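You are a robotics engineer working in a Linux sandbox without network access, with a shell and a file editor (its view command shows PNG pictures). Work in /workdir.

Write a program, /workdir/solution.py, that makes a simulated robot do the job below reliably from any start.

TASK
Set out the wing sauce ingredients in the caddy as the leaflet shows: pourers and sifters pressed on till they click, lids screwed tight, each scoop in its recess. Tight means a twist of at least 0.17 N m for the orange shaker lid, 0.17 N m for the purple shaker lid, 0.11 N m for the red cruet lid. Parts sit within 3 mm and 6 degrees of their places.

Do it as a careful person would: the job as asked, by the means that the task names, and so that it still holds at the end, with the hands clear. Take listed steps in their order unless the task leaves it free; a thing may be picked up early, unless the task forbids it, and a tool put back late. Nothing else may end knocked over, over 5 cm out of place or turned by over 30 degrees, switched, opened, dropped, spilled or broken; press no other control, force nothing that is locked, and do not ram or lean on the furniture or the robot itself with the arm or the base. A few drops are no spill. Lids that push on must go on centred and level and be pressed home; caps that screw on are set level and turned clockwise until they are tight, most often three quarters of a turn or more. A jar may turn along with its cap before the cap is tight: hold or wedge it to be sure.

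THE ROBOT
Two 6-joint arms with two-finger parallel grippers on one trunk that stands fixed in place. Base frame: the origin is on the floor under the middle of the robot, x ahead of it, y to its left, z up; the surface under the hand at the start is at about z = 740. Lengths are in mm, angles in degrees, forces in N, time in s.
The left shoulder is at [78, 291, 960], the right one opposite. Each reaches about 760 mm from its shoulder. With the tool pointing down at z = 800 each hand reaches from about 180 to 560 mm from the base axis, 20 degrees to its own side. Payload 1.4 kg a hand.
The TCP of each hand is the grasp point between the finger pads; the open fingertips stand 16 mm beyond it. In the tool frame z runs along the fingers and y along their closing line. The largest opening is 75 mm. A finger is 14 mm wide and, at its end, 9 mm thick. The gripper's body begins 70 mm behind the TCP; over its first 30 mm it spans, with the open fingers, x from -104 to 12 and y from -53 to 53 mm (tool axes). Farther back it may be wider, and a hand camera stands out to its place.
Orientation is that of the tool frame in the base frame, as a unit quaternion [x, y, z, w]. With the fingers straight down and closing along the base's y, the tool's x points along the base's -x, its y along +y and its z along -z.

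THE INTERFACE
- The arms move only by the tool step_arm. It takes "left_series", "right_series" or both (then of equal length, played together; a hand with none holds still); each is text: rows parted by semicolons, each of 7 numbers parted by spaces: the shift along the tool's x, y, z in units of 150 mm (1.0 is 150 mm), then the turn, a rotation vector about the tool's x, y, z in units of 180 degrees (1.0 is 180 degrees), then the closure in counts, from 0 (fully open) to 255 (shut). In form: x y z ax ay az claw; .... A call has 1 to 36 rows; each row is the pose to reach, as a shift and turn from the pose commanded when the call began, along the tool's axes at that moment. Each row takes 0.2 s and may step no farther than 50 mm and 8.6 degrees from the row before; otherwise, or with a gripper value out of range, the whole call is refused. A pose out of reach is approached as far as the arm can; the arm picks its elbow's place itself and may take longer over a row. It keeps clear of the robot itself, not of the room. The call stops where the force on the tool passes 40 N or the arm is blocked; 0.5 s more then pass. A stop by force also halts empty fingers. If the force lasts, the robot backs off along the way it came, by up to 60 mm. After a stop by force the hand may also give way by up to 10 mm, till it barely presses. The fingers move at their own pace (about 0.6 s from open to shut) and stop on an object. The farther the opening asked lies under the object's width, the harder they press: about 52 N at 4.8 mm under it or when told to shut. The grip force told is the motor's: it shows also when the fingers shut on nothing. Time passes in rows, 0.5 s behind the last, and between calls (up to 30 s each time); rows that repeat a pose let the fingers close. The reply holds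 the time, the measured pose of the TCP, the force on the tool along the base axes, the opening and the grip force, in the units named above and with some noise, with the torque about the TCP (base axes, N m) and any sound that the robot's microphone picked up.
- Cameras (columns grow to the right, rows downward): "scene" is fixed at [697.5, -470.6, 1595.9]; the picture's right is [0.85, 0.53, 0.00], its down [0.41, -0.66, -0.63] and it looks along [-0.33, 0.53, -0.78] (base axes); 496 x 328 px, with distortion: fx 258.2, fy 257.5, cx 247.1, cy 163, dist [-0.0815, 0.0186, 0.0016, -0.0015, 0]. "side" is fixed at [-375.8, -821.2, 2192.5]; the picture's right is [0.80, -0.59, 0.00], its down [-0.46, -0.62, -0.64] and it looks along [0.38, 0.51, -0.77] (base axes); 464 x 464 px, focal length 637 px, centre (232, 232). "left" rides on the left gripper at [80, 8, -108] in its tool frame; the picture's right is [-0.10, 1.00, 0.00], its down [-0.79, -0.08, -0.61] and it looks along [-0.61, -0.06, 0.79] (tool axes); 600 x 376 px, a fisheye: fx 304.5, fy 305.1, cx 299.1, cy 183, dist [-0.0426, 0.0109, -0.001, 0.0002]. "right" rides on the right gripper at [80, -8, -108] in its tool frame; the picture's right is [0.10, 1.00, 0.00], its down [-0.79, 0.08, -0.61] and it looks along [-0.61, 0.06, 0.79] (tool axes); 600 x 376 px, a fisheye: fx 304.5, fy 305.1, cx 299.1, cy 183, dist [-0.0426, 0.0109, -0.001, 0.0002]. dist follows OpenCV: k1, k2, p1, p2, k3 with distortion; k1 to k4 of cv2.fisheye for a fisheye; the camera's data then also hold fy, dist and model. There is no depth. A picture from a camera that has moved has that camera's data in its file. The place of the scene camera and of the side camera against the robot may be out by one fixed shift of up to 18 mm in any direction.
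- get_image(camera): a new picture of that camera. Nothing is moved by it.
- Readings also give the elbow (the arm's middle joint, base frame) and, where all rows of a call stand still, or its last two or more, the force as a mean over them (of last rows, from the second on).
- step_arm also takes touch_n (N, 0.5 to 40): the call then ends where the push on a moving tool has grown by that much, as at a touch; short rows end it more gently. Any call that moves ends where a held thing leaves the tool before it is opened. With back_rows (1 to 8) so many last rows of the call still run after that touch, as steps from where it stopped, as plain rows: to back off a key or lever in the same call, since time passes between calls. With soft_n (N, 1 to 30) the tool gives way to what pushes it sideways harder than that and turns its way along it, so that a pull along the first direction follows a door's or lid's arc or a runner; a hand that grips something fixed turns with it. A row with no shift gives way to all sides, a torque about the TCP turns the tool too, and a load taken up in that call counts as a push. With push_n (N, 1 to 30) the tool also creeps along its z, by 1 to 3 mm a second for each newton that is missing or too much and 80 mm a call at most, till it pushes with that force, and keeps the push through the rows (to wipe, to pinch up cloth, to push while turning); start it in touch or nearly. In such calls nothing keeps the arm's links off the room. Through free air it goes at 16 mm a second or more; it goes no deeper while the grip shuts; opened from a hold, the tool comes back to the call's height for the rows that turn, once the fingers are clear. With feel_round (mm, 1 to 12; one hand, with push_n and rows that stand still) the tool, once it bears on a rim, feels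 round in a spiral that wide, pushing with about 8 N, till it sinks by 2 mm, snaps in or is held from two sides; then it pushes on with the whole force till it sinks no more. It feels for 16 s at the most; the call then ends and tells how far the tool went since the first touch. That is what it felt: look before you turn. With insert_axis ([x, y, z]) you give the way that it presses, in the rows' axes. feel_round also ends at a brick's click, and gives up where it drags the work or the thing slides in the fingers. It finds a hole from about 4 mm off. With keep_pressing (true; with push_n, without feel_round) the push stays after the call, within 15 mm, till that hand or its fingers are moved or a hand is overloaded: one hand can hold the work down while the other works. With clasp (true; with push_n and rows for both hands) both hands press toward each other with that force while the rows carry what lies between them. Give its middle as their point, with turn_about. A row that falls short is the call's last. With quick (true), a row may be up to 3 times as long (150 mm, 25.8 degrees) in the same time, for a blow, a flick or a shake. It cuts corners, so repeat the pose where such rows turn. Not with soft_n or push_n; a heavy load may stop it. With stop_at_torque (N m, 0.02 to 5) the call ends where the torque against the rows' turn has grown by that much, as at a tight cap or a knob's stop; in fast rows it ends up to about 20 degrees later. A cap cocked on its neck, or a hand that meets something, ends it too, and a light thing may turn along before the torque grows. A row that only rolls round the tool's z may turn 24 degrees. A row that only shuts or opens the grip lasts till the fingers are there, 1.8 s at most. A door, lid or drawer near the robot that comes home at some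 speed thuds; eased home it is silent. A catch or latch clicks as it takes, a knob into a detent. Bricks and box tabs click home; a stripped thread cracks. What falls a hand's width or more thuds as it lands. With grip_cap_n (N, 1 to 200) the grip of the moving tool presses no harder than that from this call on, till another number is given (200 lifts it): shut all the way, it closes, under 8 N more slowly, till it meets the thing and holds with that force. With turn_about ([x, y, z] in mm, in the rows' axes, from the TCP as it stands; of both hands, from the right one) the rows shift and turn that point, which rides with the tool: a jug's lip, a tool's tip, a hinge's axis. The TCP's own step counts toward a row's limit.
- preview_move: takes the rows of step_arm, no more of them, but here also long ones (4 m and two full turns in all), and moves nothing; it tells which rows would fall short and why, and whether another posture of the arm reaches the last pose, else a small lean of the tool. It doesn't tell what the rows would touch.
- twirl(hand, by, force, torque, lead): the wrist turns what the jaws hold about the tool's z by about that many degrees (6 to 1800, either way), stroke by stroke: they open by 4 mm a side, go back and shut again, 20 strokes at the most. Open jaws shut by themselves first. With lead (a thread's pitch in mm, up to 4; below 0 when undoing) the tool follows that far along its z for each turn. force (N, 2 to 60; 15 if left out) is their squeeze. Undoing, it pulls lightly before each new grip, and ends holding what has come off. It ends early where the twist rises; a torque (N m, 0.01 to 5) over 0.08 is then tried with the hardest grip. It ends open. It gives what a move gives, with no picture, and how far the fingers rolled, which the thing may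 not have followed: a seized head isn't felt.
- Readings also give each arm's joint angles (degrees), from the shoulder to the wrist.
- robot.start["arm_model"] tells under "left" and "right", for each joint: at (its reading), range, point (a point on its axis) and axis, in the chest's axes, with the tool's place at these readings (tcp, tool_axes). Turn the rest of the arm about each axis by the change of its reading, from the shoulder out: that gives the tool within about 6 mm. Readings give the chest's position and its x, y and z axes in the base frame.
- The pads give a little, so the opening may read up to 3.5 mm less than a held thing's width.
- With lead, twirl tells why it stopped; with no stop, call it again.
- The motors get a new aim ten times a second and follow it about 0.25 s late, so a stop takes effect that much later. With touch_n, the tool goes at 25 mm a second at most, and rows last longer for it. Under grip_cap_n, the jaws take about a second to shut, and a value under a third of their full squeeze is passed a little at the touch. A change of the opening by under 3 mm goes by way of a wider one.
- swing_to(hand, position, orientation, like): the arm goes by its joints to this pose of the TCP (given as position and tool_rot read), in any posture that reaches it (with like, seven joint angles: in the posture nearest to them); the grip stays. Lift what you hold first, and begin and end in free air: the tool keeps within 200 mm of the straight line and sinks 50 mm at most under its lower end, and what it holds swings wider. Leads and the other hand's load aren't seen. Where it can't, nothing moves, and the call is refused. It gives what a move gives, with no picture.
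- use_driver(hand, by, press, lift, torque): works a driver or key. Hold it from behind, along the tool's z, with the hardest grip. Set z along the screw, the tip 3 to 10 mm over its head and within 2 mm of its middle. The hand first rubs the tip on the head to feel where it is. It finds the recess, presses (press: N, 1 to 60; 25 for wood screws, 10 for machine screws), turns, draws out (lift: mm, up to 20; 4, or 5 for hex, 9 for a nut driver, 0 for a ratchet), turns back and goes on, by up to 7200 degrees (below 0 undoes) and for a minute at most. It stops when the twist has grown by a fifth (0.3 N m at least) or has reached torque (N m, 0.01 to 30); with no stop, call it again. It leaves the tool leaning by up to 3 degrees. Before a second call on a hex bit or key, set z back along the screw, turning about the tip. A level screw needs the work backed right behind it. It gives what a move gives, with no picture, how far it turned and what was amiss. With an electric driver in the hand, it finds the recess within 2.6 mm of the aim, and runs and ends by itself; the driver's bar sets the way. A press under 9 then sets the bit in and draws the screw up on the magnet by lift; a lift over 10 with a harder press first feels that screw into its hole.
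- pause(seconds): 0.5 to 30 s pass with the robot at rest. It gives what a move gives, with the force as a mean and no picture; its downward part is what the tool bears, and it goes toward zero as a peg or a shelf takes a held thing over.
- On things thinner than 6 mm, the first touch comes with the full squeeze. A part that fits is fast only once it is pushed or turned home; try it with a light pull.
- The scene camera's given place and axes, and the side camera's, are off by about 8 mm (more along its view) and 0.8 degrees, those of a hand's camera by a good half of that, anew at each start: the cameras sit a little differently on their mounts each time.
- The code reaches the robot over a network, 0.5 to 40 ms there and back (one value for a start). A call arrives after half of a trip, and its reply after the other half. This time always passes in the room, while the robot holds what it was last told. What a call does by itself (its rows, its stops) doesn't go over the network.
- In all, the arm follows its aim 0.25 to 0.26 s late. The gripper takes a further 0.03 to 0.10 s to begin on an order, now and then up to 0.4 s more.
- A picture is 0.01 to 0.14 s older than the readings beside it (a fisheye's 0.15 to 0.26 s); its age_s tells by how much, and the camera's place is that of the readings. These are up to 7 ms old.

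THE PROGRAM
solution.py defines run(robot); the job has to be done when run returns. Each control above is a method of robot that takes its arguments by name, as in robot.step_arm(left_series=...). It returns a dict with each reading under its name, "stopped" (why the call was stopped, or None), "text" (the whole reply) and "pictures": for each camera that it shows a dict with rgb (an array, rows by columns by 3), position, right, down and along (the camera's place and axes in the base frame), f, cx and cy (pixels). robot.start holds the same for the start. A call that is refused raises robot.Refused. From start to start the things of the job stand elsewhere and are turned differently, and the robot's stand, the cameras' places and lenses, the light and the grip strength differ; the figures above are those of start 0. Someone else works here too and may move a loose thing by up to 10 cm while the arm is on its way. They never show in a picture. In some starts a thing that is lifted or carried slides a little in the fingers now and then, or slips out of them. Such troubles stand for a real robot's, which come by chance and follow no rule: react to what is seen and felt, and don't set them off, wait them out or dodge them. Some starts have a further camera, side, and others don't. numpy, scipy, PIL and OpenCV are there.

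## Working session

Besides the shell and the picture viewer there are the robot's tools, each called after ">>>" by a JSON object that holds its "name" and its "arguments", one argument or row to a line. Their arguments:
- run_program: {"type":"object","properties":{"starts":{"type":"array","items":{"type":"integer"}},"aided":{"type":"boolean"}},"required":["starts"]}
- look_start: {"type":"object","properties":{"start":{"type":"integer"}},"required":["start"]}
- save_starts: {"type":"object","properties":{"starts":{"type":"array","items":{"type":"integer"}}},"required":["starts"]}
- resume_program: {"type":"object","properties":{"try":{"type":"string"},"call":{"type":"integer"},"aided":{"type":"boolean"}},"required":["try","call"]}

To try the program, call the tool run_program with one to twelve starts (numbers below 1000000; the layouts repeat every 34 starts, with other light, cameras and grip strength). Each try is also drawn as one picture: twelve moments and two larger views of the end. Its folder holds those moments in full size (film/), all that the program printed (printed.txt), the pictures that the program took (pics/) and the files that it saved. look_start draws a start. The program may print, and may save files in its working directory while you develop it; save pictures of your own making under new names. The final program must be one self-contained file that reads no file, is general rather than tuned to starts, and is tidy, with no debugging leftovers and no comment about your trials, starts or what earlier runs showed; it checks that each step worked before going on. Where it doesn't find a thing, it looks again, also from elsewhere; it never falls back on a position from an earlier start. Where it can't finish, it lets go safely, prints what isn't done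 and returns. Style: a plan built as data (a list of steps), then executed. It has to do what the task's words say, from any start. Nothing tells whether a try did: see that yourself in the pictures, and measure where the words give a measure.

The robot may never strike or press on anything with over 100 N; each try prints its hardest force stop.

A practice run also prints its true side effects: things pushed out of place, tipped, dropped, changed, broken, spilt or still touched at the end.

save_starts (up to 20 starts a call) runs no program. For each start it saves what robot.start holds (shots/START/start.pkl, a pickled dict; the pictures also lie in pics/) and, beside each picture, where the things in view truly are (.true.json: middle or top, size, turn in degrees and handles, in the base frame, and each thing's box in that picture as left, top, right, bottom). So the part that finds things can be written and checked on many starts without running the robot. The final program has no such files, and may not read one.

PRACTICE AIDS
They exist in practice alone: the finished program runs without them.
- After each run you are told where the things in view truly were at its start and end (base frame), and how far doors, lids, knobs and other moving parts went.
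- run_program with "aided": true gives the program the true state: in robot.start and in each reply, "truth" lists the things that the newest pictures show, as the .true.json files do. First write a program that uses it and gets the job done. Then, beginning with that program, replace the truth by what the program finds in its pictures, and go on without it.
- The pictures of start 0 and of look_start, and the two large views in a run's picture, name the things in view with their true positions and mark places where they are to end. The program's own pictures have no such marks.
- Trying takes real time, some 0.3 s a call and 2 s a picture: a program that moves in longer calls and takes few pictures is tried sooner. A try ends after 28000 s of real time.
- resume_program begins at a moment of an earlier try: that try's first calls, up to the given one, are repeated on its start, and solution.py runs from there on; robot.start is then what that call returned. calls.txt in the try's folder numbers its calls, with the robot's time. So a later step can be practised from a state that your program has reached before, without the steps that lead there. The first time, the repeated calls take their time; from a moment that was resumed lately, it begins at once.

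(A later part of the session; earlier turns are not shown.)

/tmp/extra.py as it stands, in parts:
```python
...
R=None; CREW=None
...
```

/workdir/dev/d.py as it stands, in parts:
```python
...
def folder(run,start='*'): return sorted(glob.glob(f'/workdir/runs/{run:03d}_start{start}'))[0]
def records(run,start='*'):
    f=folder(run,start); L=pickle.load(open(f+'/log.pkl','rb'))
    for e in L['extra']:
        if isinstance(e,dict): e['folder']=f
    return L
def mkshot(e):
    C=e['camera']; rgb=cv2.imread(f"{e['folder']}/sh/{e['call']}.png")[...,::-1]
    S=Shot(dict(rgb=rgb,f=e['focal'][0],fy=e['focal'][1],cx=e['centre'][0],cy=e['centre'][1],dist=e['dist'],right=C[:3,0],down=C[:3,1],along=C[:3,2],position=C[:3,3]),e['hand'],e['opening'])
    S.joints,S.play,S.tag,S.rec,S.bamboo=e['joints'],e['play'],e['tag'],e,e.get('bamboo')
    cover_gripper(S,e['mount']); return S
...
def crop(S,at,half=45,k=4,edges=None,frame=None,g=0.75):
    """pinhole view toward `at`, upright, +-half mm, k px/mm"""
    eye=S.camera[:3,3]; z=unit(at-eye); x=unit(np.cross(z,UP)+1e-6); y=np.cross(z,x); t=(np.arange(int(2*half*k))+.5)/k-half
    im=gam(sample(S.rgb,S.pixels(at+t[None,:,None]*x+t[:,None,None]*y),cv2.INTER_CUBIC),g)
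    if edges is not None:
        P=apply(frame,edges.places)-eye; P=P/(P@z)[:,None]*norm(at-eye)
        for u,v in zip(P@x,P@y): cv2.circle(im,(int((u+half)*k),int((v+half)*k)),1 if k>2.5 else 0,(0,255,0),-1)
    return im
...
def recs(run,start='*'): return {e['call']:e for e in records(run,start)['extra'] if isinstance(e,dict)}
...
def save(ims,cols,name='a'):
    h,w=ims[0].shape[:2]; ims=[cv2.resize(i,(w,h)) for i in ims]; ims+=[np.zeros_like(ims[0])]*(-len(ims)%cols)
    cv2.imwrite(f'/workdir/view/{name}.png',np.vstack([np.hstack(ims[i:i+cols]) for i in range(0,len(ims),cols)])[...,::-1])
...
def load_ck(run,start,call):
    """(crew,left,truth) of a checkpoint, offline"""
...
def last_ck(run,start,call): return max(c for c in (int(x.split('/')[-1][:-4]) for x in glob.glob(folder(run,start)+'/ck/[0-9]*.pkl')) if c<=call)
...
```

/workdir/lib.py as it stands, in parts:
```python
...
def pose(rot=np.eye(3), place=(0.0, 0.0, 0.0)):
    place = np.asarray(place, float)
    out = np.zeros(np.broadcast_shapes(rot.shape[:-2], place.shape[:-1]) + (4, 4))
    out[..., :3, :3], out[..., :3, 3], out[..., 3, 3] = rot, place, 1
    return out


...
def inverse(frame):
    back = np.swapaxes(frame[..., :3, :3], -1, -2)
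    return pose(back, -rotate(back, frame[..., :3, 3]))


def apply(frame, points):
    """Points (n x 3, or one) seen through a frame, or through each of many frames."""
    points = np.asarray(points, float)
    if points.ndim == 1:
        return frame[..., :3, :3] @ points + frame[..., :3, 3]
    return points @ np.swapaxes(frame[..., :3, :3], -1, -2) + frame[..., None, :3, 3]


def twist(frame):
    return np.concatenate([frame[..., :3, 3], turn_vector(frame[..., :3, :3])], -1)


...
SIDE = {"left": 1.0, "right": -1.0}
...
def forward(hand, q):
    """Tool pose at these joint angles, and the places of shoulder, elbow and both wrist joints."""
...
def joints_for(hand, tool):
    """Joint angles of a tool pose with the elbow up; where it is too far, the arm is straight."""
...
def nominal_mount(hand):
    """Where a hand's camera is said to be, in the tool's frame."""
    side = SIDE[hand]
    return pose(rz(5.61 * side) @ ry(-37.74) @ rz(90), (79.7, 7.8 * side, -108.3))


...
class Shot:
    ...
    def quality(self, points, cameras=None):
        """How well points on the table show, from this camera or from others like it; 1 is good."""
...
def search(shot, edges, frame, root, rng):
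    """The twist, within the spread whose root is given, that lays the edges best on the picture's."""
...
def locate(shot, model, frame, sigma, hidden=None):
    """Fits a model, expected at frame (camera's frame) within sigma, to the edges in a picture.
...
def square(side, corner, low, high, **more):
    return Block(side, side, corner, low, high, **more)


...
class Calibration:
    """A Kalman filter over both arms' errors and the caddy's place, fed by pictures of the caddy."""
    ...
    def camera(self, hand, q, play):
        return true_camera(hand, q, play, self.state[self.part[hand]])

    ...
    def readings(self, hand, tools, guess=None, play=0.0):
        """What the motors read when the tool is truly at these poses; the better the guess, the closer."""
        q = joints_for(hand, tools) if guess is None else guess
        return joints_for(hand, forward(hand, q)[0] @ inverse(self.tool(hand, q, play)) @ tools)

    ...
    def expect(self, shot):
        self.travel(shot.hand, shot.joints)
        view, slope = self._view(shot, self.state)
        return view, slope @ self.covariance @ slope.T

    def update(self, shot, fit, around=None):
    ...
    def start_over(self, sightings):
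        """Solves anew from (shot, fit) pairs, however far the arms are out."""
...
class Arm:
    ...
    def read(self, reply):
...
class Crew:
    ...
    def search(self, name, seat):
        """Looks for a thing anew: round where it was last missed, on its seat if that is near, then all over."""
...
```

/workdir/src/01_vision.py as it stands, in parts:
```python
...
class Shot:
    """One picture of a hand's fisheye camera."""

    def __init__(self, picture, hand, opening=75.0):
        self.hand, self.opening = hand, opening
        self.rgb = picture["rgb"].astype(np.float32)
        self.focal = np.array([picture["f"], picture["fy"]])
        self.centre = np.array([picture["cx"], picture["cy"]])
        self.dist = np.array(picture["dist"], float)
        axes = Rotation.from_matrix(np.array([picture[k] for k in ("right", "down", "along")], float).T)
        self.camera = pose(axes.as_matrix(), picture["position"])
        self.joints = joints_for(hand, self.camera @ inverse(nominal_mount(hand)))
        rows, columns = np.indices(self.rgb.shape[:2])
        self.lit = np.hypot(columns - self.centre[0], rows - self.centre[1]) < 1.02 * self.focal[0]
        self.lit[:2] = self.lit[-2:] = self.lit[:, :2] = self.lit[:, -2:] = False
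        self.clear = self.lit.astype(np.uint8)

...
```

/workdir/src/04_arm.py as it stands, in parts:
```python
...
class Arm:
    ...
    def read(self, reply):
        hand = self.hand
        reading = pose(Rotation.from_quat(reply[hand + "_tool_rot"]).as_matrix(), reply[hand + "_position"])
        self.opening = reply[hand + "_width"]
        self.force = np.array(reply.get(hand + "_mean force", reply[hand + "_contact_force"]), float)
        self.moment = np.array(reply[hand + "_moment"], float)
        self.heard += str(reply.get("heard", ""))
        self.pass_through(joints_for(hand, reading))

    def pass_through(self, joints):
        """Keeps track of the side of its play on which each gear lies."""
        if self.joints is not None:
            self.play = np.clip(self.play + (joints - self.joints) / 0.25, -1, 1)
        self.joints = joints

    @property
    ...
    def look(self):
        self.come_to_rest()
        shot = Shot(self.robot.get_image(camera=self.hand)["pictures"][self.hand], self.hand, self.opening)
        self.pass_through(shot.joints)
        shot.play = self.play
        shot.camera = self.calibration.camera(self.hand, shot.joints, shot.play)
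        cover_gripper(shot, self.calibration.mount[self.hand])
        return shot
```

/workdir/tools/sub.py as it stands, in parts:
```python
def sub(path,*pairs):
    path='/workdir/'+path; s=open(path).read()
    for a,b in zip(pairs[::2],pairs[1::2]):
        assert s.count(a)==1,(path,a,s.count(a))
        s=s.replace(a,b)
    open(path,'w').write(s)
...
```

```bash
cd /workdir && cat dev/rec.py | head -60; ./py <<'E'
for run,s in ((40,1009),(40,200),(40,204),(38,59),(38,86),(37,62)):
    L=records(run,s); R=recs(run,s)
    if s==1009: print(L['log'][339][2].keys() if L['log'][339][2] else None)
    for h in SIDE:
        D=[];B=[];P=[]
        for c,e in R.items():
            if e['hand']!=h: continue
            r=L['log'][c-2][2]; T=pose(Rotation.from_quat(r[h+'_tool_rot']).as_matrix(),r[h+'_position']); Tp=forward(h,e['joints'])[0]
            D.append(twist(inverse(T@nominal_mount(h))@Tp@nominal_mount(h))); B.append((Tp-T)[:3,3])
            r=L['log'][c-1][2]
            if h+'_position' in r: P.append(Tp[:3,3]-r[h+'_position'])
        print(s,h,len(D),'cam',np.mean(D,0).round(2),np.std(D,0).round(2),'base',np.mean(B,0).round(2),np.std(B,0).round(2), (np.mean(P,0).round(2),np.std(P,0).round(2)) if P else '')
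E
```

```text
import pickle,time,numpy as np
np.set_printoptions(precision=2,suppress=True,linewidth=190)
class Recorder:
    def __init__(s,robot): s._r=robot; s.start=robot.start; s.Refused=robot.Refused; s.watch=None; s.log=[]; s.tag=''; s.truth={}; s._truth(robot.start); s.extra=[]; s.base=0; s.first={}
    def _truth(s,r):
        for t in r.get('truth') or []:
            o=s.truth.get(t['name']); s.truth[t['name']]=t
            if o is not None and s.watch: s.watch(o,t)
    def __getattr__(s,n):
        f=getattr(s._r,n)
        def g(**k):
            r=f(**k); s._truth(r); s.log.append((n,{a:b for a,b in k.items() if not a.endswith('series')},{a:b for a,b in r.items() if a not in('left','right','scene','side','pictures','truth','text')},s.tag)); return r
        return g
    def save(s): pickle.dump(dict(log=s.log,extra=s.extra,truth=s.truth),open('log.pkl','wb'))
dict_keys(['stopped', 'taken'])
1009 left 94 cam [-0.24  0.17  7.6  -0.05  0.05 -0.04] [0.43 0.35 0.33 0.05 0.05 0.06] base [ 3.77 -0.64 -5.26] [1.87 3.4  1.02] 
1009 right 18 cam [-0.08  0.23  0.16 -0.01  0.03 -0.05] [0.6  0.38 0.28 0.04 0.05 0.04] base [ 0.77 -0.15  0.07] [0.21 0.2  0.18] 
200 left 125 cam [-0.5  -0.18 -0.39  0.02  0.01  0.02] [0.39 0.36 0.29 0.05 0.05 0.04] base [-0.66 -0.47  0.14] [0.17 0.17 0.17] 
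200 right 45 cam [-0.34 -0.19 -0.37 -0.01 -0.    0.05] [0.55 0.43 0.32 0.06 0.05 0.05] base [-0.38 -0.74  0.11] [0.2  0.18 0.16] 
204 left 124 cam [ 0.61  0.24 -0.04  0.05 -0.05  0.03] [0.39 0.5  0.44 0.05 0.05 0.06] base [0.09 0.81 0.17] [0.17 0.19 0.16] 
204 right 37 cam [ 0.59  0.17  0.04  0.04 -0.08  0.08] [0.37 0.62 0.51 0.06 0.06 0.05] base [-0.25  0.87  0.07] [0.25 0.17 0.14] 
59 left 79 cam [ 0.67  0.13 -0.23  0.04 -0.03 -0.02] [0.33 0.35 0.41 0.05 0.05 0.05] base [0.17 0.81 0.16] [0.19 0.14 0.16] 
59 right 76 cam [ 0.63  0.22  0.03  0.04 -0.03  0.05] [0.41 0.4  0.52 0.05 0.06 0.04] base [-0.26  0.86  0.13] [0.21 0.16 0.13] 
86 left 117 cam [-0.53  0.04 -0.09 -0.02 -0.02 -0.03] [0.28 0.38 0.43 0.05 0.05 0.04] base [-0.42 -0.71  0.17] [0.17 0.16 0.16] 
86 right 38 cam [-0.43 -0.15 -0.32  0.03 -0.04 -0.  ] [0.43 0.29 0.28 0.05 0.06 0.05] base [-0.02 -0.86  0.02] [0.17 0.15 0.15] 
62 left 54 cam [-0.52  0.22  0.06 -0.03 -0.02  0.05] [0.32 0.4  0.34 0.05 0.06 0.05] base [ 0.23 -0.77  0.19] [0.15 0.17 0.15] 
62 right 92 cam [-0.61 -0.03 -0.05 -0.03 -0.08  0.04] [0.34 0.31 0.39 0.05 0.05 0.05] base [ 0.66 -0.65  0.09] [0.2  0.21 0.15] 
```

```bash
cd /workdir && ./py <<'E'
for run,s in ((40,1009),(40,204),(38,59),(38,86),(37,62)):
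    L=records(run,s); R=recs(run,s)
    r=L['log'][5][2]; print(s,{k:r[k] for k in r if 'chest' in k})
    E=[(c,e) for c,e in sorted(R.items()) if any(f[0]=='caddy' for f in e['fits'])][:45]
    fits=[]
    for c,e in E:
        S=mkshot(e); f=[f for f in e['fits'] if f[0]=='caddy'][0]; fit=locate(S,caddy_edges,f[1],np.array([1,1,1,.3,.3,.3]))
        h=e['hand']; r=L['log'][c-2][2]; q=joints_for(h,pose(Rotation.from_quat(r[h+'_tool_rot']).as_matrix(),r[h+'_position']))
        fits.append((h,e['joints'],q,e['play'],fit))
    import types
    for which in (1,2):
        sight=[(types.SimpleNamespace(hand=f[0],joints=f[which],play=f[3],camera=forward(f[0],f[which])[0]@nominal_mount(f[0])),f[4]) for f in fits if f[4].seen>.3]
        cal=Calibration(); cal.start_over(sight[:12]); D=[]
        for sh,fit in sight[12:]:
            v,cov=cal.expect(sh); D.append(twist(inverse(v)@fit.frame)); cal.update(sh,fit)
        print('  ',('picture','reading')[which-1],len(D),np.sqrt(np.mean(np.square(D),0)).round(3))
E
cat shots/26/pics/*right.json | head -50 | tr -d '\n ' | cut -c1-700
```

```text
1009 {'chest position': [0.0, -0.1, 959.9], 'chest axes': [[1.0, 0.0, 0.0], [0.0, 1.0, 0.0], [0.0, 0.0, 1.0]]}
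   picture 28 [0.72 0.69 0.35 0.1  0.09 0.13]
   reading 28 [0.71 0.74 0.3  0.12 0.1  0.15]
204 {'chest position': [0.0, -0.1, 960.2], 'chest axes': [[1.0, 0.0, 0.0], [0.0, 1.0, 0.0], [0.0, 0.0, 1.0]]}
   picture 21 [0.78 0.49 0.34 0.12 0.1  0.08]
   reading 21 [0.7  0.5  0.41 0.13 0.1  0.08]
59 {'chest position': [0.0, 0.1, 960.0], 'chest axes': [[1.0, 0.0, 0.0], [0.0, 1.0, 0.0], [0.0, 0.0, 1.0]]}
   picture 31 [0.68 0.98 0.49 0.09 0.11 0.1 ]
   reading 31 [0.62 0.99 0.51 0.1  0.12 0.1 ]
86 {'chest position': [0.0, -0.1, 960.0], 'chest axes': [[1.0, 0.0, 0.0], [0.0, 1.0, 0.0], [0.0, 0.0, 1.0]]}
   picture 30 [0.53 0.53 0.36 0.12 0.1  0.09]
   reading 30 [0.55 0.56 0.45 0.15 0.1  0.1 ]
62 {'chest position': [-0.1, 0.1, 960.0], 'chest axes': [[1.0, 0.0, 0.0], [0.0, 1.0, 0.0], [0.0, 0.0, 1.0]]}
   picture 27 [0.57 0.54 0.51 0.14 0.14 0.07]
   reading 27 [0.63 0.57 0.54 0.15 0.16 0.1 ]
{"position":[242.5,-239.6,1066.7],"right":[-0.0983,0.9951,0.006],"down":[0.786,0.0739,0.6138],"along":[0.6103,0.065,-0.7895],"f":304.5,"cx":299.1,"cy":183.0,"fy":305.1,"dist":[-0.0426,0.0109,-0.001,0.0002],"model":"fisheye","age_s":0.172}
```

```bash
cd /workdir && PYTHONPATH=$PYTHONPATH:/workdir/tools python3 - <<'E'
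from sub import sub
sub('src/01_vision.py','''    """One picture of a hand's fisheye camera."""
''','''    """One picture of a hand's fisheye camera. The arm adds its joints and the camera's true place."""
''','''        axes = Rotation.from_matrix(np.array([picture[k] for k in ("right", "down", "along")], float).T)
        self.camera = pose(axes.as_matrix(), picture["position"])
        self.joints = joints_for(hand, self.camera @ inverse(nominal_mount(hand)))
''','''        self.joints = self.play = self.camera = self.bamboo = None
''')
sub('src/04_arm.py','''        self.pass_through(joints_for(hand, reading))

    def pass_through(self, joints):
        """Keeps track of the side of its play on which each gear lies."""
        if self.joints is not None:
            self.play = np.clip(self.play + (joints - self.joints) / 0.25, -1, 1)
        self.joints = joints
''','''        joints = joints_for(hand, reading)
        self.play, self.joints = self.play if self.joints is None else self.play_at(joints), joints

    def play_at(self, joints):
        """The side of its play on which each gear lies after a straight way to these joints."""
        return np.clip(self.play + (joints - self.joints) / 0.25, -1, 1)
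''','''            play = np.clip(self.play + (joints - self.joints) / 0.25, -1, 1)
            joints = self.calibration.readings(self.hand, tools, joints, play)
''','''            joints = self.calibration.readings(self.hand, tools, joints, self.play_at(joints))
''','''        self.pass_through(shot.joints)
        shot.play = self.play
''','''        shot.joints, shot.play = self.joints, self.play
''')
sub('dev/d.py',"S.joints,S.play,S.tag,S.rec,S.bamboo=e['joints']","S.camera=C; S.joints,S.play,S.tag,S.rec,S.bamboo=e['joints']")
E
cat dev/x_common.py | head -60; ./py <<'E'
for s,name,a,b in ((201,'ginger shaker',84,141),(204,'garlic shaker',195,252),(205,'garlic shaker',142,199),(211,'ginger shaker',108,165),(204,'maple cruet',443,500),(214,'garlic shaker',143,181),(200,'garlic shaker',279,347),(211,'vinegar cruet',452,509)):
    crew,left,truth=load_ck(40,s,last_ck(40,s,b-1)); L=records(40,s); print(s,name,L['truth'].get(name))
E
```

```text
import sys,pickle,types,os,time; sys.path.insert(0,'/workdir/dev')
from rec import Recorder
cv2.setNumThreads(1)
_m=types.ModuleType('solmod'); sys.modules['solmod']=_m
_own=Shot.__module__
def _register():
    for k,v in list(globals().items()):
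        if isinstance(v,type) and v.__module__ in(_own,'solmod'): v.__module__='solmod'; setattr(_m,k,v)
class _P(pickle.Pickler):
    def persistent_id(s,o): return ("step",o.name,o.stage) if isinstance(o,Step) else "robot" if isinstance(o,Recorder) else ('kind',o.name) if isinstance(o,Kind) else ('lens',o.hand) if isinstance(o,Shot) else None
def checkpoint(robot,name,state):
    _register(); os.makedirs('ck',exist_ok=True); n=robot.base+len(robot.log)
    with open(f'ck/{n}.pkl','wb') as f: _P(f).dump((state,robot.truth))
    print('CK',n,name)
def restore(robot,path):
    _register(); first=pickle.load(open(os.path.dirname(path)+'/lens.pkl','rb'))
    class U(pickle.Unpickler):
        def persistent_load(s,p):
            if p=='robot': return robot
            if p[0]=="kind": return KINDS[p[1]]
            if p[0]=="step": return replace(next(x for x in PLAN if x.name==p[1]),stage=p[2])
            S=Shot(first[p[1]],p[1]); cover_gripper(S,nominal_mount(p[1])); return S
    state,truth=U(open(path,'rb')).load(); robot.truth={**truth,**robot.truth}; robot.base=int(os.path.basename(path)[:-4]); robot.first=first; keep_lens(robot); return state
def keep_lens(robot):
    os.makedirs('ck',exist_ok=True); pickle.dump(robot.first or {h:robot.start['pictures'][h] for h in SIDE},open('ck/lens.pkl','wb'))
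_look=Arm.look
def _dev_look(a):
    S=_look(a); r=a.robot; S.call=r.base+len(r.log); os.makedirs('sh',exist_ok=True)
    cv2.imwrite(f'sh/{S.call}.png',S.rgb[...,::-1].astype(np.uint8),[cv2.IMWRITE_PNG_COMPRESSION,1])
    S.rec=dict(call=S.call,tag=r.tag,hand=S.hand,focal=S.focal,centre=S.centre,dist=S.dist,joints=S.joints,play=S.play,opening=S.opening,camera=S.camera,mount=a.calibration.mount[S.hand],fits=[]); r.extra.append(S.rec); return S
Arm.look=_dev_look
201 ginger shaker {'name': 'ginger shaker', 'centre': [492.0, 434.0, 769.0], 'size': [42.0, 42.0, 88.0], 'yaw': 152.0, 'tilt': 90, 'foot_top_z': [740.0, 799.0]}
204 garlic shaker {'name': 'garlic shaker', 'centre': [589.0, 189.0, 765.0], 'size': [51.0, 51.0, 94.0], 'yaw': -14.0, 'tilt': 90, 'foot_top_z': [740.0, 791.0]}
205 garlic shaker {'name': 'garlic shaker', 'centre': [479.0, 274.0, 769.0], 'size': [51.0, 51.0, 94.0], 'yaw': -158.0, 'tilt': 90, 'foot_top_z': [744.0, 795.0]}
211 ginger shaker {'name': 'ginger shaker', 'centre': [567.0, 139.0, 761.0], 'size': [42.0, 42.0, 88.0], 'yaw': -96.0, 'tilt': 90, 'foot_top_z': [740.0, 782.0]}
204 maple cruet {'name': 'maple cruet', 'centre': [538.0, 242.0, 762.0], 'size': [45.0, 45.0, 128.0], 'yaw': -19.0, 'tilt': 90, 'foot_top_z': [740.0, 785.0]}
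214 garlic shaker {'name': 'garlic shaker', 'centre': [425.0, 132.0, 797.0], 'size': [51.0, 51.0, 94.0], 'yaw': -90.0, 'tilt': 53, 'foot_top_z': [748.0, 846.0]}
200 garlic shaker {'name': 'garlic shaker', 'centre': [361.0, 183.0, 791.0], 'size': [51.0, 51.0, 94.0], 'yaw': -153.0, 'tilt': 98, 'foot_top_z': [752.0, 829.0]}
211 vinegar cruet {'name': 'vinegar cruet', 'centre': [392.0, 205.0, 786.0], 'size': [46.0, 46.0, 126.0], 'yaw': 89.0, 'tilt': 104, 'foot_top_z': [739.0, 832.0]}
```

```bash
cd /workdir && cat > dev/lost.py <<'E'
# cases of lost things: (start,name,first call,last call)
CASES=[(201,'ginger shaker',84,141),(204,'garlic shaker',195,252),(205,'garlic shaker',142,199),(211,'ginger shaker',165,225),(204,'maple cruet',443,500),(214,'garlic shaker',143,181),(200,'garlic shaker',279,347),(211,'vinegar cruet',452,509),
 (211,'garlic shaker',240,298),(207,'garlic shaker',303,341),(207,'ginger shaker',81,101),(205,'vinegar cruet',240,251),(201,'maple cruet',334,372),(207,'maple cruet',417,428),(206,'maple cruet',312,370),(200,'garlic shaker',259,279)]
import re
def case(s,name,a,b,run=40):
    import glob
    cks=sorted(int(x.split('/')[-1][:-4]) for x in glob.glob(folder(run,s)+'/ck/[0-9]*.pkl')); c=[k for k in cks if a<=k<b][0]
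    crew,left,truth=load_ck(run,s,c); R=recs(run,s); shots=[mkshot(R[k]) for k in sorted(R) if c<k<=b]
    for S in shots: S.bamboo=crew.bamboo[S.hand]
    line=[l for l in open(folder(run,s)+'/dev.txt') if l.startswith(f'{b} SEARCH')][0]
    m=re.search(r'true \(array\(\[(.*?)\]\), (\d+)\)',line); centre=apply(crew.room.caddy,np.array([float(x) for x in m.group(1).split(',')])) if m else None
    return crew,shots,centre,int(m.group(2)) if m else None
E
./py <<'E'
exec(open('/workdir/dev/lost.py').read())
ims=[]
for s,name,a,b in CASES[:12]:
    crew,shots,c,tilt=case(s,name,a,b); q=[S.quality(c[None])[0] for S in shots]; o=np.argsort(q)[::-1][:3]
    print(s,name,len(shots),np.round(q,1))
    for k in o[:2]:
        im=crop(shots[k],c,85,1.6); cv2.putText(im,f'{s} {name[:3]} {tilt} #{k}',(3,14),0,.5,(255,255,0),1); ims.append(im)
save(ims,6)
E
```

```text
201 ginger shaker 18 [0.  0.7 0.5 0.  0.  0.  0.7 0.9 0.5 0.  0.4 0.  0.  0.2 0.  0.  0.  0. ]
204 garlic shaker 18 [0.7 0.  0.6 0.5 0.4 0.  1.  0.6 0.6 0.  0.  0.  0.3 0.  0.  0.  0.  0. ]
205 garlic shaker 18 [0.  0.  0.7 0.6 0.5 0.  0.  0.  0.9 0.8 0.5 0.  0.2 0.  0.2 0.2 0.  0. ]
211 ginger shaker 18 [0.  0.  0.  0.  0.  0.4 0.  0.8 0.3 0.  0.4 0.  0.  0.  0.  0.  0.  0. ]
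204 maple cruet 18 [0.8 0.6 0.9 0.8 0.9 0.  0.7 0.8 0.  0.  0.3 0.  0.  0.  0.  0.2 0.  0. ]
214 garlic shaker 12 [1.  0.8 0.9 1.  0.6 0.  0.  0.  0.  0.3 0.  0. ]
200 garlic shaker 18 [1.2 1.  1.  1.  0.8 0.9 0.  0.  0.  0.  0.  0.2 0.  0.  0.  0.3 0.2 0. ]
211 vinegar cruet 18 [1.1 0.  1.1 1.  0.9 0.6 1.1 0.  0.  0.  0.  0.  0.  0.  0.  0.  0.2 0. ]
211 garlic shaker 18 [0.8 0.8 0.  0.7 1.  0.  0.  0.7 0.  0.  0.5 0.3 0.  0.4 0.  0.3 0.  0. ]
207 garlic shaker 12 [0.6 0.8 0.9 0.7 0.9 0.  0.  0.8 0.7 0.9 0.  0. ]
207 ginger shaker 6 [0.6 0.  0.8 1.  0.  0.8]
205 vinegar cruet 3 [0.  0.  1.1]
```

View /workdir/view/a.png

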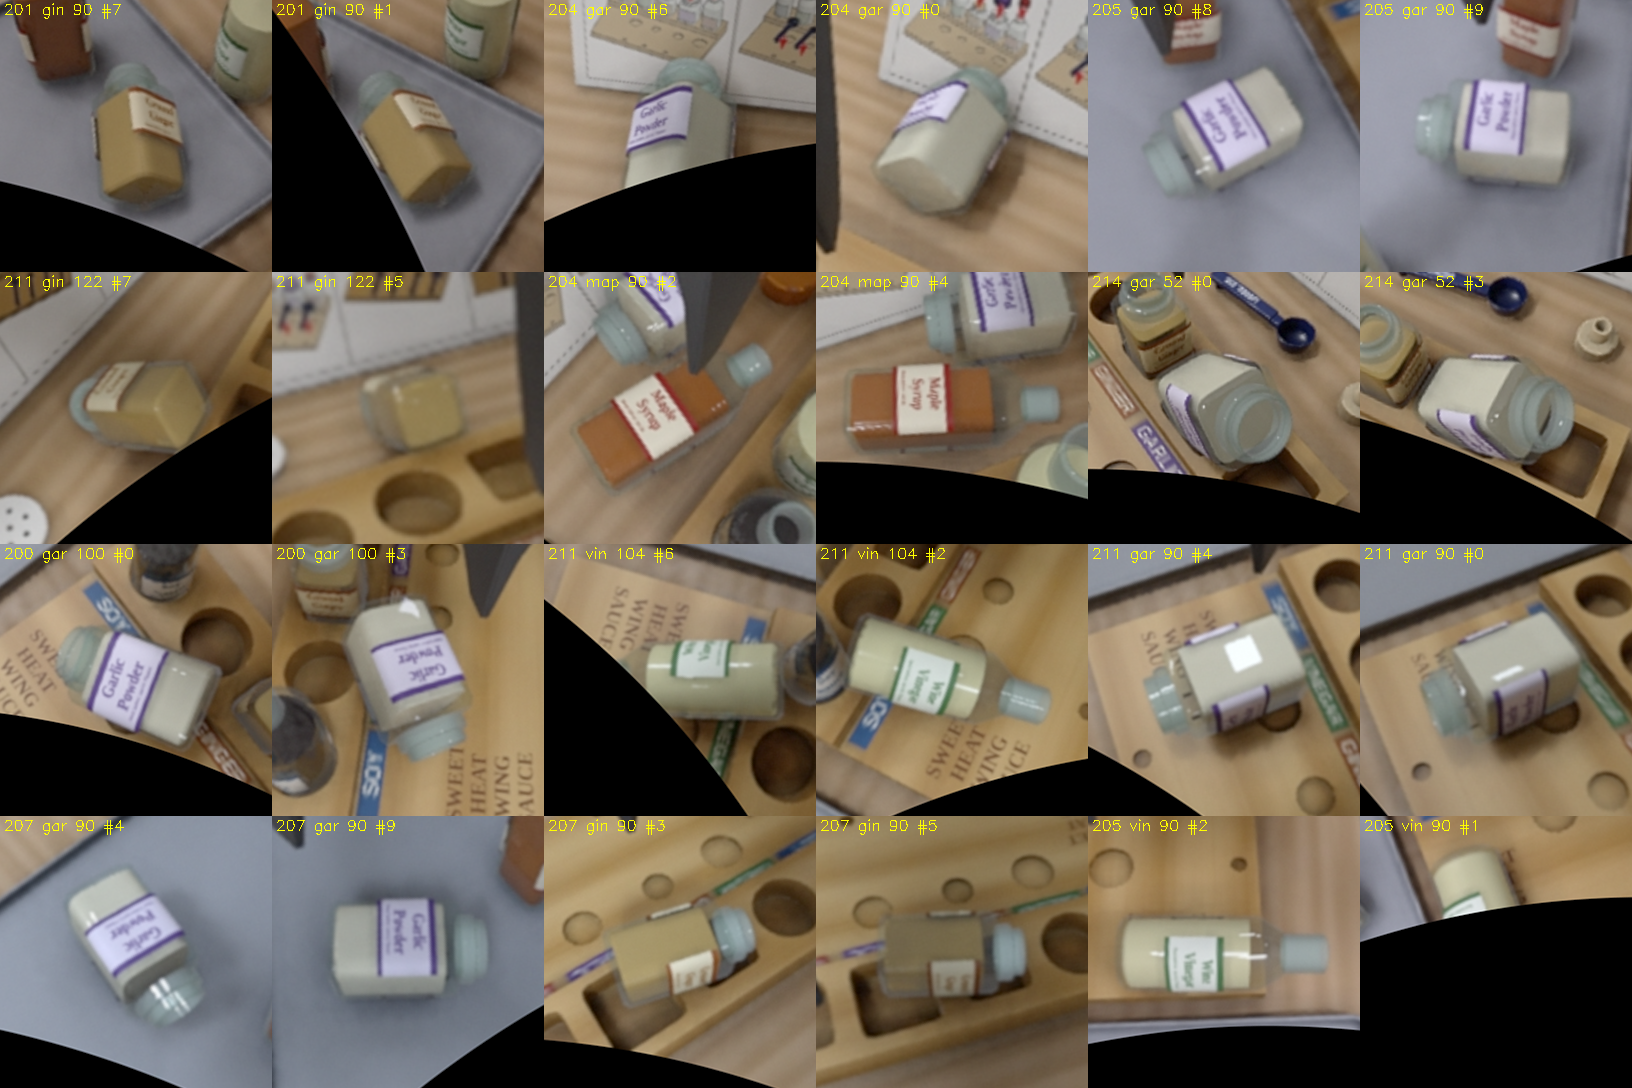

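```bash
cd /workdir && ls -d runs/03[2-4789]_start* | wc -l; for f in runs/03[2-4789]_start*; do t=$f/dev.txt; [ -f $t ] || t=$f/printed.txt; grep -E "slipped out" $t | sed "s|^|$f: |" ; done; for f in runs/03[4789]_start*; do t=$f/dev.txt; [ -f $t ] || t=$f/printed.txt; grep -E "^[a-z].*: " $t | sed -E 's/^[a-z ]*(cruet|shaker): /bottle: /; s/^.*scoop: /scoop: /; s/^.*(pourer|sifter|lid): /\1: /' | cut -c1-70; done | sort | uniq -c | sort -rn | head -40
```

```text
54
runs/039_start1002: half teaspoon scoop: it slipped out of the fingers
runs/039_start1003: garlic shaker: it slipped out of the fingers
     11 bottle: it is not where it was
     10 scoop: it does not sit right
      9 scoop: it does not go in
      7 scoop: it is not where it was
      5 scoop: the hand met something
      5 pourer: a finger stands on something
      5 bottle: stopped in row 7 (left hand): the held thing left the tool; th
      5 bottle: no hand can bring it there
      4 scoop: the grip missed
      4 scoop: no hand can bring it there
      4 pourer: no hand can bring it there
      4 lid: the hand met something
      4 lid: no hand can turn it
      3 scoop: it is nowhere in sight
      3 scoop: it has not stayed in its recess
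      3 pourer: it is not where it was
      3 lid: it is nowhere in sight
      3 lid: it is not where it was
      3 bottle: it does not go in
      2 sifter: the hand met something
      2 sifter: it is no longer under the hand
      2 lid: a finger stands on something
      2 bottle: left hand out of reach, approached as far as the arm can
      2 bottle: it is no longer under the hand
      1 sifter: it does not go in
      1 scoop: right hand out of reach, approached as far as the arm can
      1 scoop: no hold is free
      1 scoop: it slipped out of the fingers
      1 scoop: it is no longer under the hand
      1 scoop: a finger stands on something
      1 pourer: it is nowhere in sight
      1 pourer: it does not go in
      1 lid: it does not go in
      1 lid: a pose is out of reach
      1 bottle: the hold does not suit the place
      1 bottle: the hand met something
      1 bottle: the grip missed
      1 bottle: stopped in row 27 (left hand): the held thing left the tool; t
      1 bottle: right hand out of reach, approached as far as the arm can
      1 bottle: it slipped out of the fingers
```

```bash
cd /workdir && for s in 208 216; do echo "== $s"; grep -E "DROP|SEARCH|^[a-z].*: |STOP" runs/040_start$s/dev.txt | cut -c1-150 ; done
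```

```text
== 208
247 DROP beige pourer row 15/18 foot [-61.  78. 170.]
beige pourer: dropped
267 SEARCH beige pourer found [-129.  -37.   34.] lean 91 true (array([-15., 167.,  14.]), 0) cpu 29
beige pourer: it is not where it was
307 SEARCH beige pourer found [-16. 168.  14.] lean 0 true (array([-15., 167.,  14.]), 0) cpu 39
364 DROP blue pourer row 22/23 foot [-126.   74.  168.]
blue pourer: dropped
375 SEARCH blue pourer found [-44. -38.  31.] lean 90 true (array([-45., -39.,  31.]), 90) cpu 11
blue pourer: no hand can bring it there
394 DROP yellow sifter row 16/17 foot [ 96. -63.  54.]
yellow sifter: dropped
406 SEARCH yellow sifter found [155.  -8.  22.] lean 0 true (array([155.,  -9.,  23.]), 0) cpu 2
453 DROP white sifter row 12/18 foot [ 97.  54. 174.]
white sifter: dropped
464 SEARCH white sifter found [110. -52.  22.] lean 0 true (array([112., -52.,  23.]), 180) cpu 2
white sifter: it does not go in
white sifter: it does not go in
white sifter: it does not go in
white sifter: it does not go in
751 DROP red cruet lid row 13/13 foot [129.  73. 171.]
red cruet lid: dropped
809 SEARCH red cruet lid none true None cpu 16
red cruet lid: it is nowhere in sight
823 DROP orange shaker lid row 15/15 foot [ 31. -66.  53.]
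orange shaker lid: dropped
835 SEARCH orange shaker lid found [ 78. -29.  28.] lean 0 true (array([ 78., -30.,  33.]), 14) cpu 3
orange shaker lid: it is no longer under the hand
898 SEARCH orange shaker lid found [  5. 105.  43.] lean 0 true (array([ 78., -30.,  33.]), 14) cpu 16
orange shaker lid: no hand can bring it there
912 DROP half tablespoon scoop row 23/23 foot [ 61. -68.  89.]
half tablespoon scoop: dropped
970 SEARCH half tablespoon scoop found [ 77. -60.  26.] lean 0 true (array([ 45., -72.,  31.]), 5) cpu 66
1018 DROP half teaspoon scoop row 7/18 foot [304. -14.  76.]
half teaspoon scoop: dropped
1030 SEARCH half teaspoon scoop found [388. -18.  12.] lean 0 true (array([387., -64.,  12.]), 0) cpu 12
1075 DROP tablespoon scoop row 8/11 foot [136.  -1.  90.]
tablespoon scoop: dropped
1133 SEARCH tablespoon scoop found [261. -17.  14.] lean 0 true (array([252., -58.,  18.]), 40) cpu 68
tablespoon scoop: it is not where it was
1194 SEARCH tablespoon scoop found [266. -16.  14.] lean 0 true (array([252., -58.,  18.]), 40) cpu 78
tablespoon scoop: it is not where it was
1254 SEARCH tablespoon scoop found [262. -17.  14.] lean 0 true (array([252., -58.,  18.]), 40) cpu 66
tablespoon scoop: it is not where it was
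1302 SEARCH tablespoon scoop none true (array([252., -58.,  18.]), 40) cpu 54
== 216
250 DROP blue pourer row 19/27 foot [-107.  -94.  185.]
blue pourer: dropped
270 SEARCH blue pourer found [ -44. -266.   16.] lean 92 true (array([ -45., -262.,   16.]), 113) cpu 23
blue pourer: no hand can bring it there
285 DROP beige pourer row 10/24 foot [  90. -211.  142.]
beige pourer: dropped
296 SEARCH beige pourer found [ 167. -243.   18.] lean 0 true (array([ 170., -243.,   18.]), 0) cpu 3
beige pourer: it is not where it was
309 SEARCH beige pourer found [ 163. -312.   18.] lean 0 true (array([ 165., -313.,   18.]), 0) cpu 2
358 DROP yellow sifter row 16/16 foot [ -2.  76. 135.]
yellow sifter: dropped
370 SEARCH yellow sifter found [16. 21. 22.] lean 0 true (array([16., 21., 23.]), 0) cpu 2
422 DROP white sifter row 14/14 foot [ 63.  74. 139.]
white sifter: dropped
434 SEARCH white sifter found [ 59.  76. 100.] lean 0 true (array([63., 13., 23.]), 0) cpu 4
white sifter: it does not click
white sifter: it is no longer under the hand
496 SEARCH white sifter found [62. 13. 22.] lean 0 true (array([63., 13., 23.]), 0) cpu 2
550 DROP orange shaker lid row 6/16 foot [ 143. -122.   96.]
orange shaker lid: dropped
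561 SEARCH orange shaker lid found [ 253. -251.   10.] lean 0 true (array([ 255., -251.,   10.]), 0) cpu 2
716 DROP purple shaker lid row 8/20 foot [ 164. -205.  110.]
purple shaker lid: dropped
728 SEARCH purple shaker lid found [ 241. -364.   10.] lean 0 true (array([ 243., -364.,   10.]), 0) cpu 2
861 DROP red cruet lid row 9/25 foot [  23. -293.   83.]
red cruet lid: dropped
918 SEARCH red cruet lid found [   7. -415.   12.] lean 0 true None cpu 18
red cruet lid: it is no longer under the hand
982 SEARCH red cruet lid found [  11. -420.   12.] lean 0 true None cpu 16
red cruet lid: it is not where it was
1045 SEARCH red cruet lid none true None cpu 18
red cruet lid: it is nowhere in sight
1063 DROP half tablespoon scoop row 7/11 foot [ 32. -59.  88.]
half tablespoon scoop: dropped
1074 SEARCH half tablespoon scoop found [  12. -215.    8.] lean 3 true (array([ -24., -240.,   12.]), 8) cpu 11
1122 DROP half teaspoon scoop row 11/15 foot [ -9. -62.  89.]
half teaspoon scoop: dropped
1133 SEARCH half teaspoon scoop found [  35. -202.    8.] lean 0 true (array([  -5., -210.,    8.]), 180) cpu 11
half teaspoon scoop: it is no longer under the hand
1151 SEARCH half teaspoon scoop found [  37. -203.    8.] lean 0 true (array([  -5., -210.,    8.]), 180) cpu 14
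half teaspoon scoop: it does not sit right
1228 DROP teaspoon scoop row 8/12 foot [ 138. -275.   73.]
teaspoon scoop: dropped
1239 SEARCH teaspoon scoop found [   9. -365.   12.] lean 0 true (array([ -18., -404.,   12.]), 180) cpu 13
teaspoon scoop: it does not sit right
```

```bash
cd /workdir && for f in runs/03[2-4789]_start*; do t=$f/dev.txt; [ -f $t ] || t=$f/printed.txt; grep -nE "^[a-z].*(left the tool|slipped out)" $t | cut -c1-75 | sed "s|^|$f: |" ; done; for f in runs/03[2-478]_start*; do [ -f $f/dev.txt ] && grep -B3 -A6 -E "^[a-z].*(left the tool)" $f/dev.txt | grep -E "STOP|take|MOVED|taken" | cut -c1-150| sed "s|^|${f#runs/}: |"; done | head -50
```

```text
runs/032_start35: 63:garlic shaker: stopped in row 11 (left hand): the held thing left the to
runs/032_start35: 196:yellow sifter: stopped in row 11 (right hand): the held thing left the 
runs/032_start37: 197:garlic shaker: stopped in row 8 (left hand): the held thing left the to
runs/033_start35: 13:ginger shaker: stopped in row 10 (left hand): the held thing left the to
runs/033_start35: 82:garlic shaker: stopped in row 7 (left hand): the held thing left the too
runs/033_start35: 131:maple cruet: stopped in row 7 (left hand): the held thing left the tool
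runs/033_start35: 176:soy cruet: stopped in row 7 (left hand): the held thing left the tool; 
runs/033_start43: 428:tablespoon scoop: stopped in row 12 (left hand): the held thing left th
runs/034_start49: 52:soy cruet: stopped in row 7 (left hand): the held thing left the tool; t
runs/037_start52: 86:vinegar cruet: stopped in row 7 (left hand): the held thing left the too
runs/038_start64: 54:garlic shaker: stopped in row 27 (left hand): the held thing left the to
runs/038_start81: 55:soy cruet: stopped in row 7 (left hand): the held thing left the tool; t
runs/038_start88: 104:maple cruet: stopped in row 7 (left hand): the held thing left the tool
runs/039_start1001: 1:vinegar cruet: stopped in row 7 (left hand): the held thing left the tool
runs/039_start1002: 2:half teaspoon scoop: it slipped out of the fingers
runs/039_start1003: 1:garlic shaker: it slipped out of the fingers
032_start35: 184   taken stance [463. 492. 868.  47.  37.] open 41.8 in hand [53.3 -0.7 80.5] F [-0.8 -0.2 -2.7] true [-476.  -25.   32.] yaw -69 tilt 0
032_start35: 185   STOP stopped in row 11 (left hand): the held thing left the tool; the commanded pose is now the measured one F [1.5 0.  0.9] [476. 208. 960.  27
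032_start35: 750   taken stance [ 718. -397.  798.   -1.   45.] open 33.4 in hand [10.6  0.7 17.5] F [ 0.7  0.3 -0.6] true [423. 214.  36.] yaw 173 tilt 0
032_start35: 751   STOP stopped in row 11 (right hand): the held thing left the tool; the commanded pose is now the measured one F [ 2.  -0.8  0.4] [ 647. -139.  8
032_start35: 751   !! MOVED yellow [-34.   3. -11.] to [574.0, -247.0, 749.0] yaw 130.0 -98.0 tilt 50 0
032_start35: 762 take yellow right
032_start37: 392   taken stance [524. 541. 870.  11.  20.] open 42.1 in hand [30.7  0.  92. ] F [-0.1 -0.4 -2.7] true [489.4  26.2  32. ] yaw 92 tilt 0
032_start37: 393   STOP stopped in row 8 (left hand): the held thing left the tool; the commanded pose is now the measured one F [-1.7  0.4 -0.2] [492. 395. 912.  
032_start37: 404 take garlic left
033_start35: 84   taken stance [416. 267. 867.  -1.  32.] open 33.7 in hand [44.8  0.1 79.3] F [ 0.3 -0.4 -1.7] true [-246.  -74.   36.] yaw 12 tilt 0
033_start35: 85   STOP stopped in row 10 (left hand): the held thing left the tool; the commanded pose is now the measured one F [ 1.4 -1.2 -0.6] [522. 104. 893.  
033_start35: 96 take ginger left
033_start35: 109 take ginger left
033_start35: 238   STOP stopped in row 7 (left hand): the held thing left the tool; the commanded pose is now the measured one F [ 0.6  0.1 -0.4] [469. 503. 879. -
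033_start35: 249 take garlic left
033_start35: 337   STOP stopped in row 7 (left hand): the held thing left the tool; the commanded pose is now the measured one F [-0.4 -0.2 -1.3] [559. 276. 924.  
033_start35: 348 take maple left
033_start35: 427   STOP stopped in row 7 (left hand): the held thing left the tool; the commanded pose is now the measured one F [-0.2 -0.3 -0.1] [731. 336. 918.  
033_start35: 438 take soy left
033_start43: 963   taken stance [ 387. -134.  801.   53.   25.] open 12.6 in hand [-60.5  -0.1  56.7] F [-0.7  0.5 -0.2] true [ -10.6 -354.5   36.5] yaw -97 tilt 0
033_start43: 964   STOP stopped in row 12 (left hand): the held thing left the tool; the commanded pose is now the measured one F [-1.2  1.3  0.3] [413. 134. 885. 
033_start43: 975 take TB left
034_start49: 155   STOP stopped in row 7 (left hand): the held thing left the tool; the commanded pose is now the measured one F [-0.3  0.1 -0.4] [484. 586. 900.  
034_start49: 166 take soy left
037_start52: 218   STOP stopped in row 7 (left hand): the held thing left the tool; the commanded pose is now the measured one F [-1.2 -0.4 -0.4] [473. 402. 904.  
037_start52: 229 take vinegar left
038_start64: 151   taken stance [446. 571. 871. -18.  10.] open 41.6 in hand [16.2  0.  96.7] F [-0.9 -0.5 -2.4] true [-472.   81.   31.] yaw 58 tilt 1
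038_start64: 152   STOP stopped in row 27 (left hand): the held thing left the tool; the commanded pose is now the measured one F [-0.3 -0.1 -0.1] [424.  36. 923. 
038_start64: 172 take garlic left
038_start81: 151   STOP stopped in row 7 (left hand): the held thing left the tool; the commanded pose is now the measured one F [-0.4  0.3 -0.4] [522. 345. 902.  
038_start81: 162 take soy left
038_start88: 235   STOP stopped in row 7 (left hand): the held thing left the tool; the commanded pose is now the measured one F [ 0.5 -0.  -0.6] [375. 438. 913.  
038_start88: 246 take maple left
```

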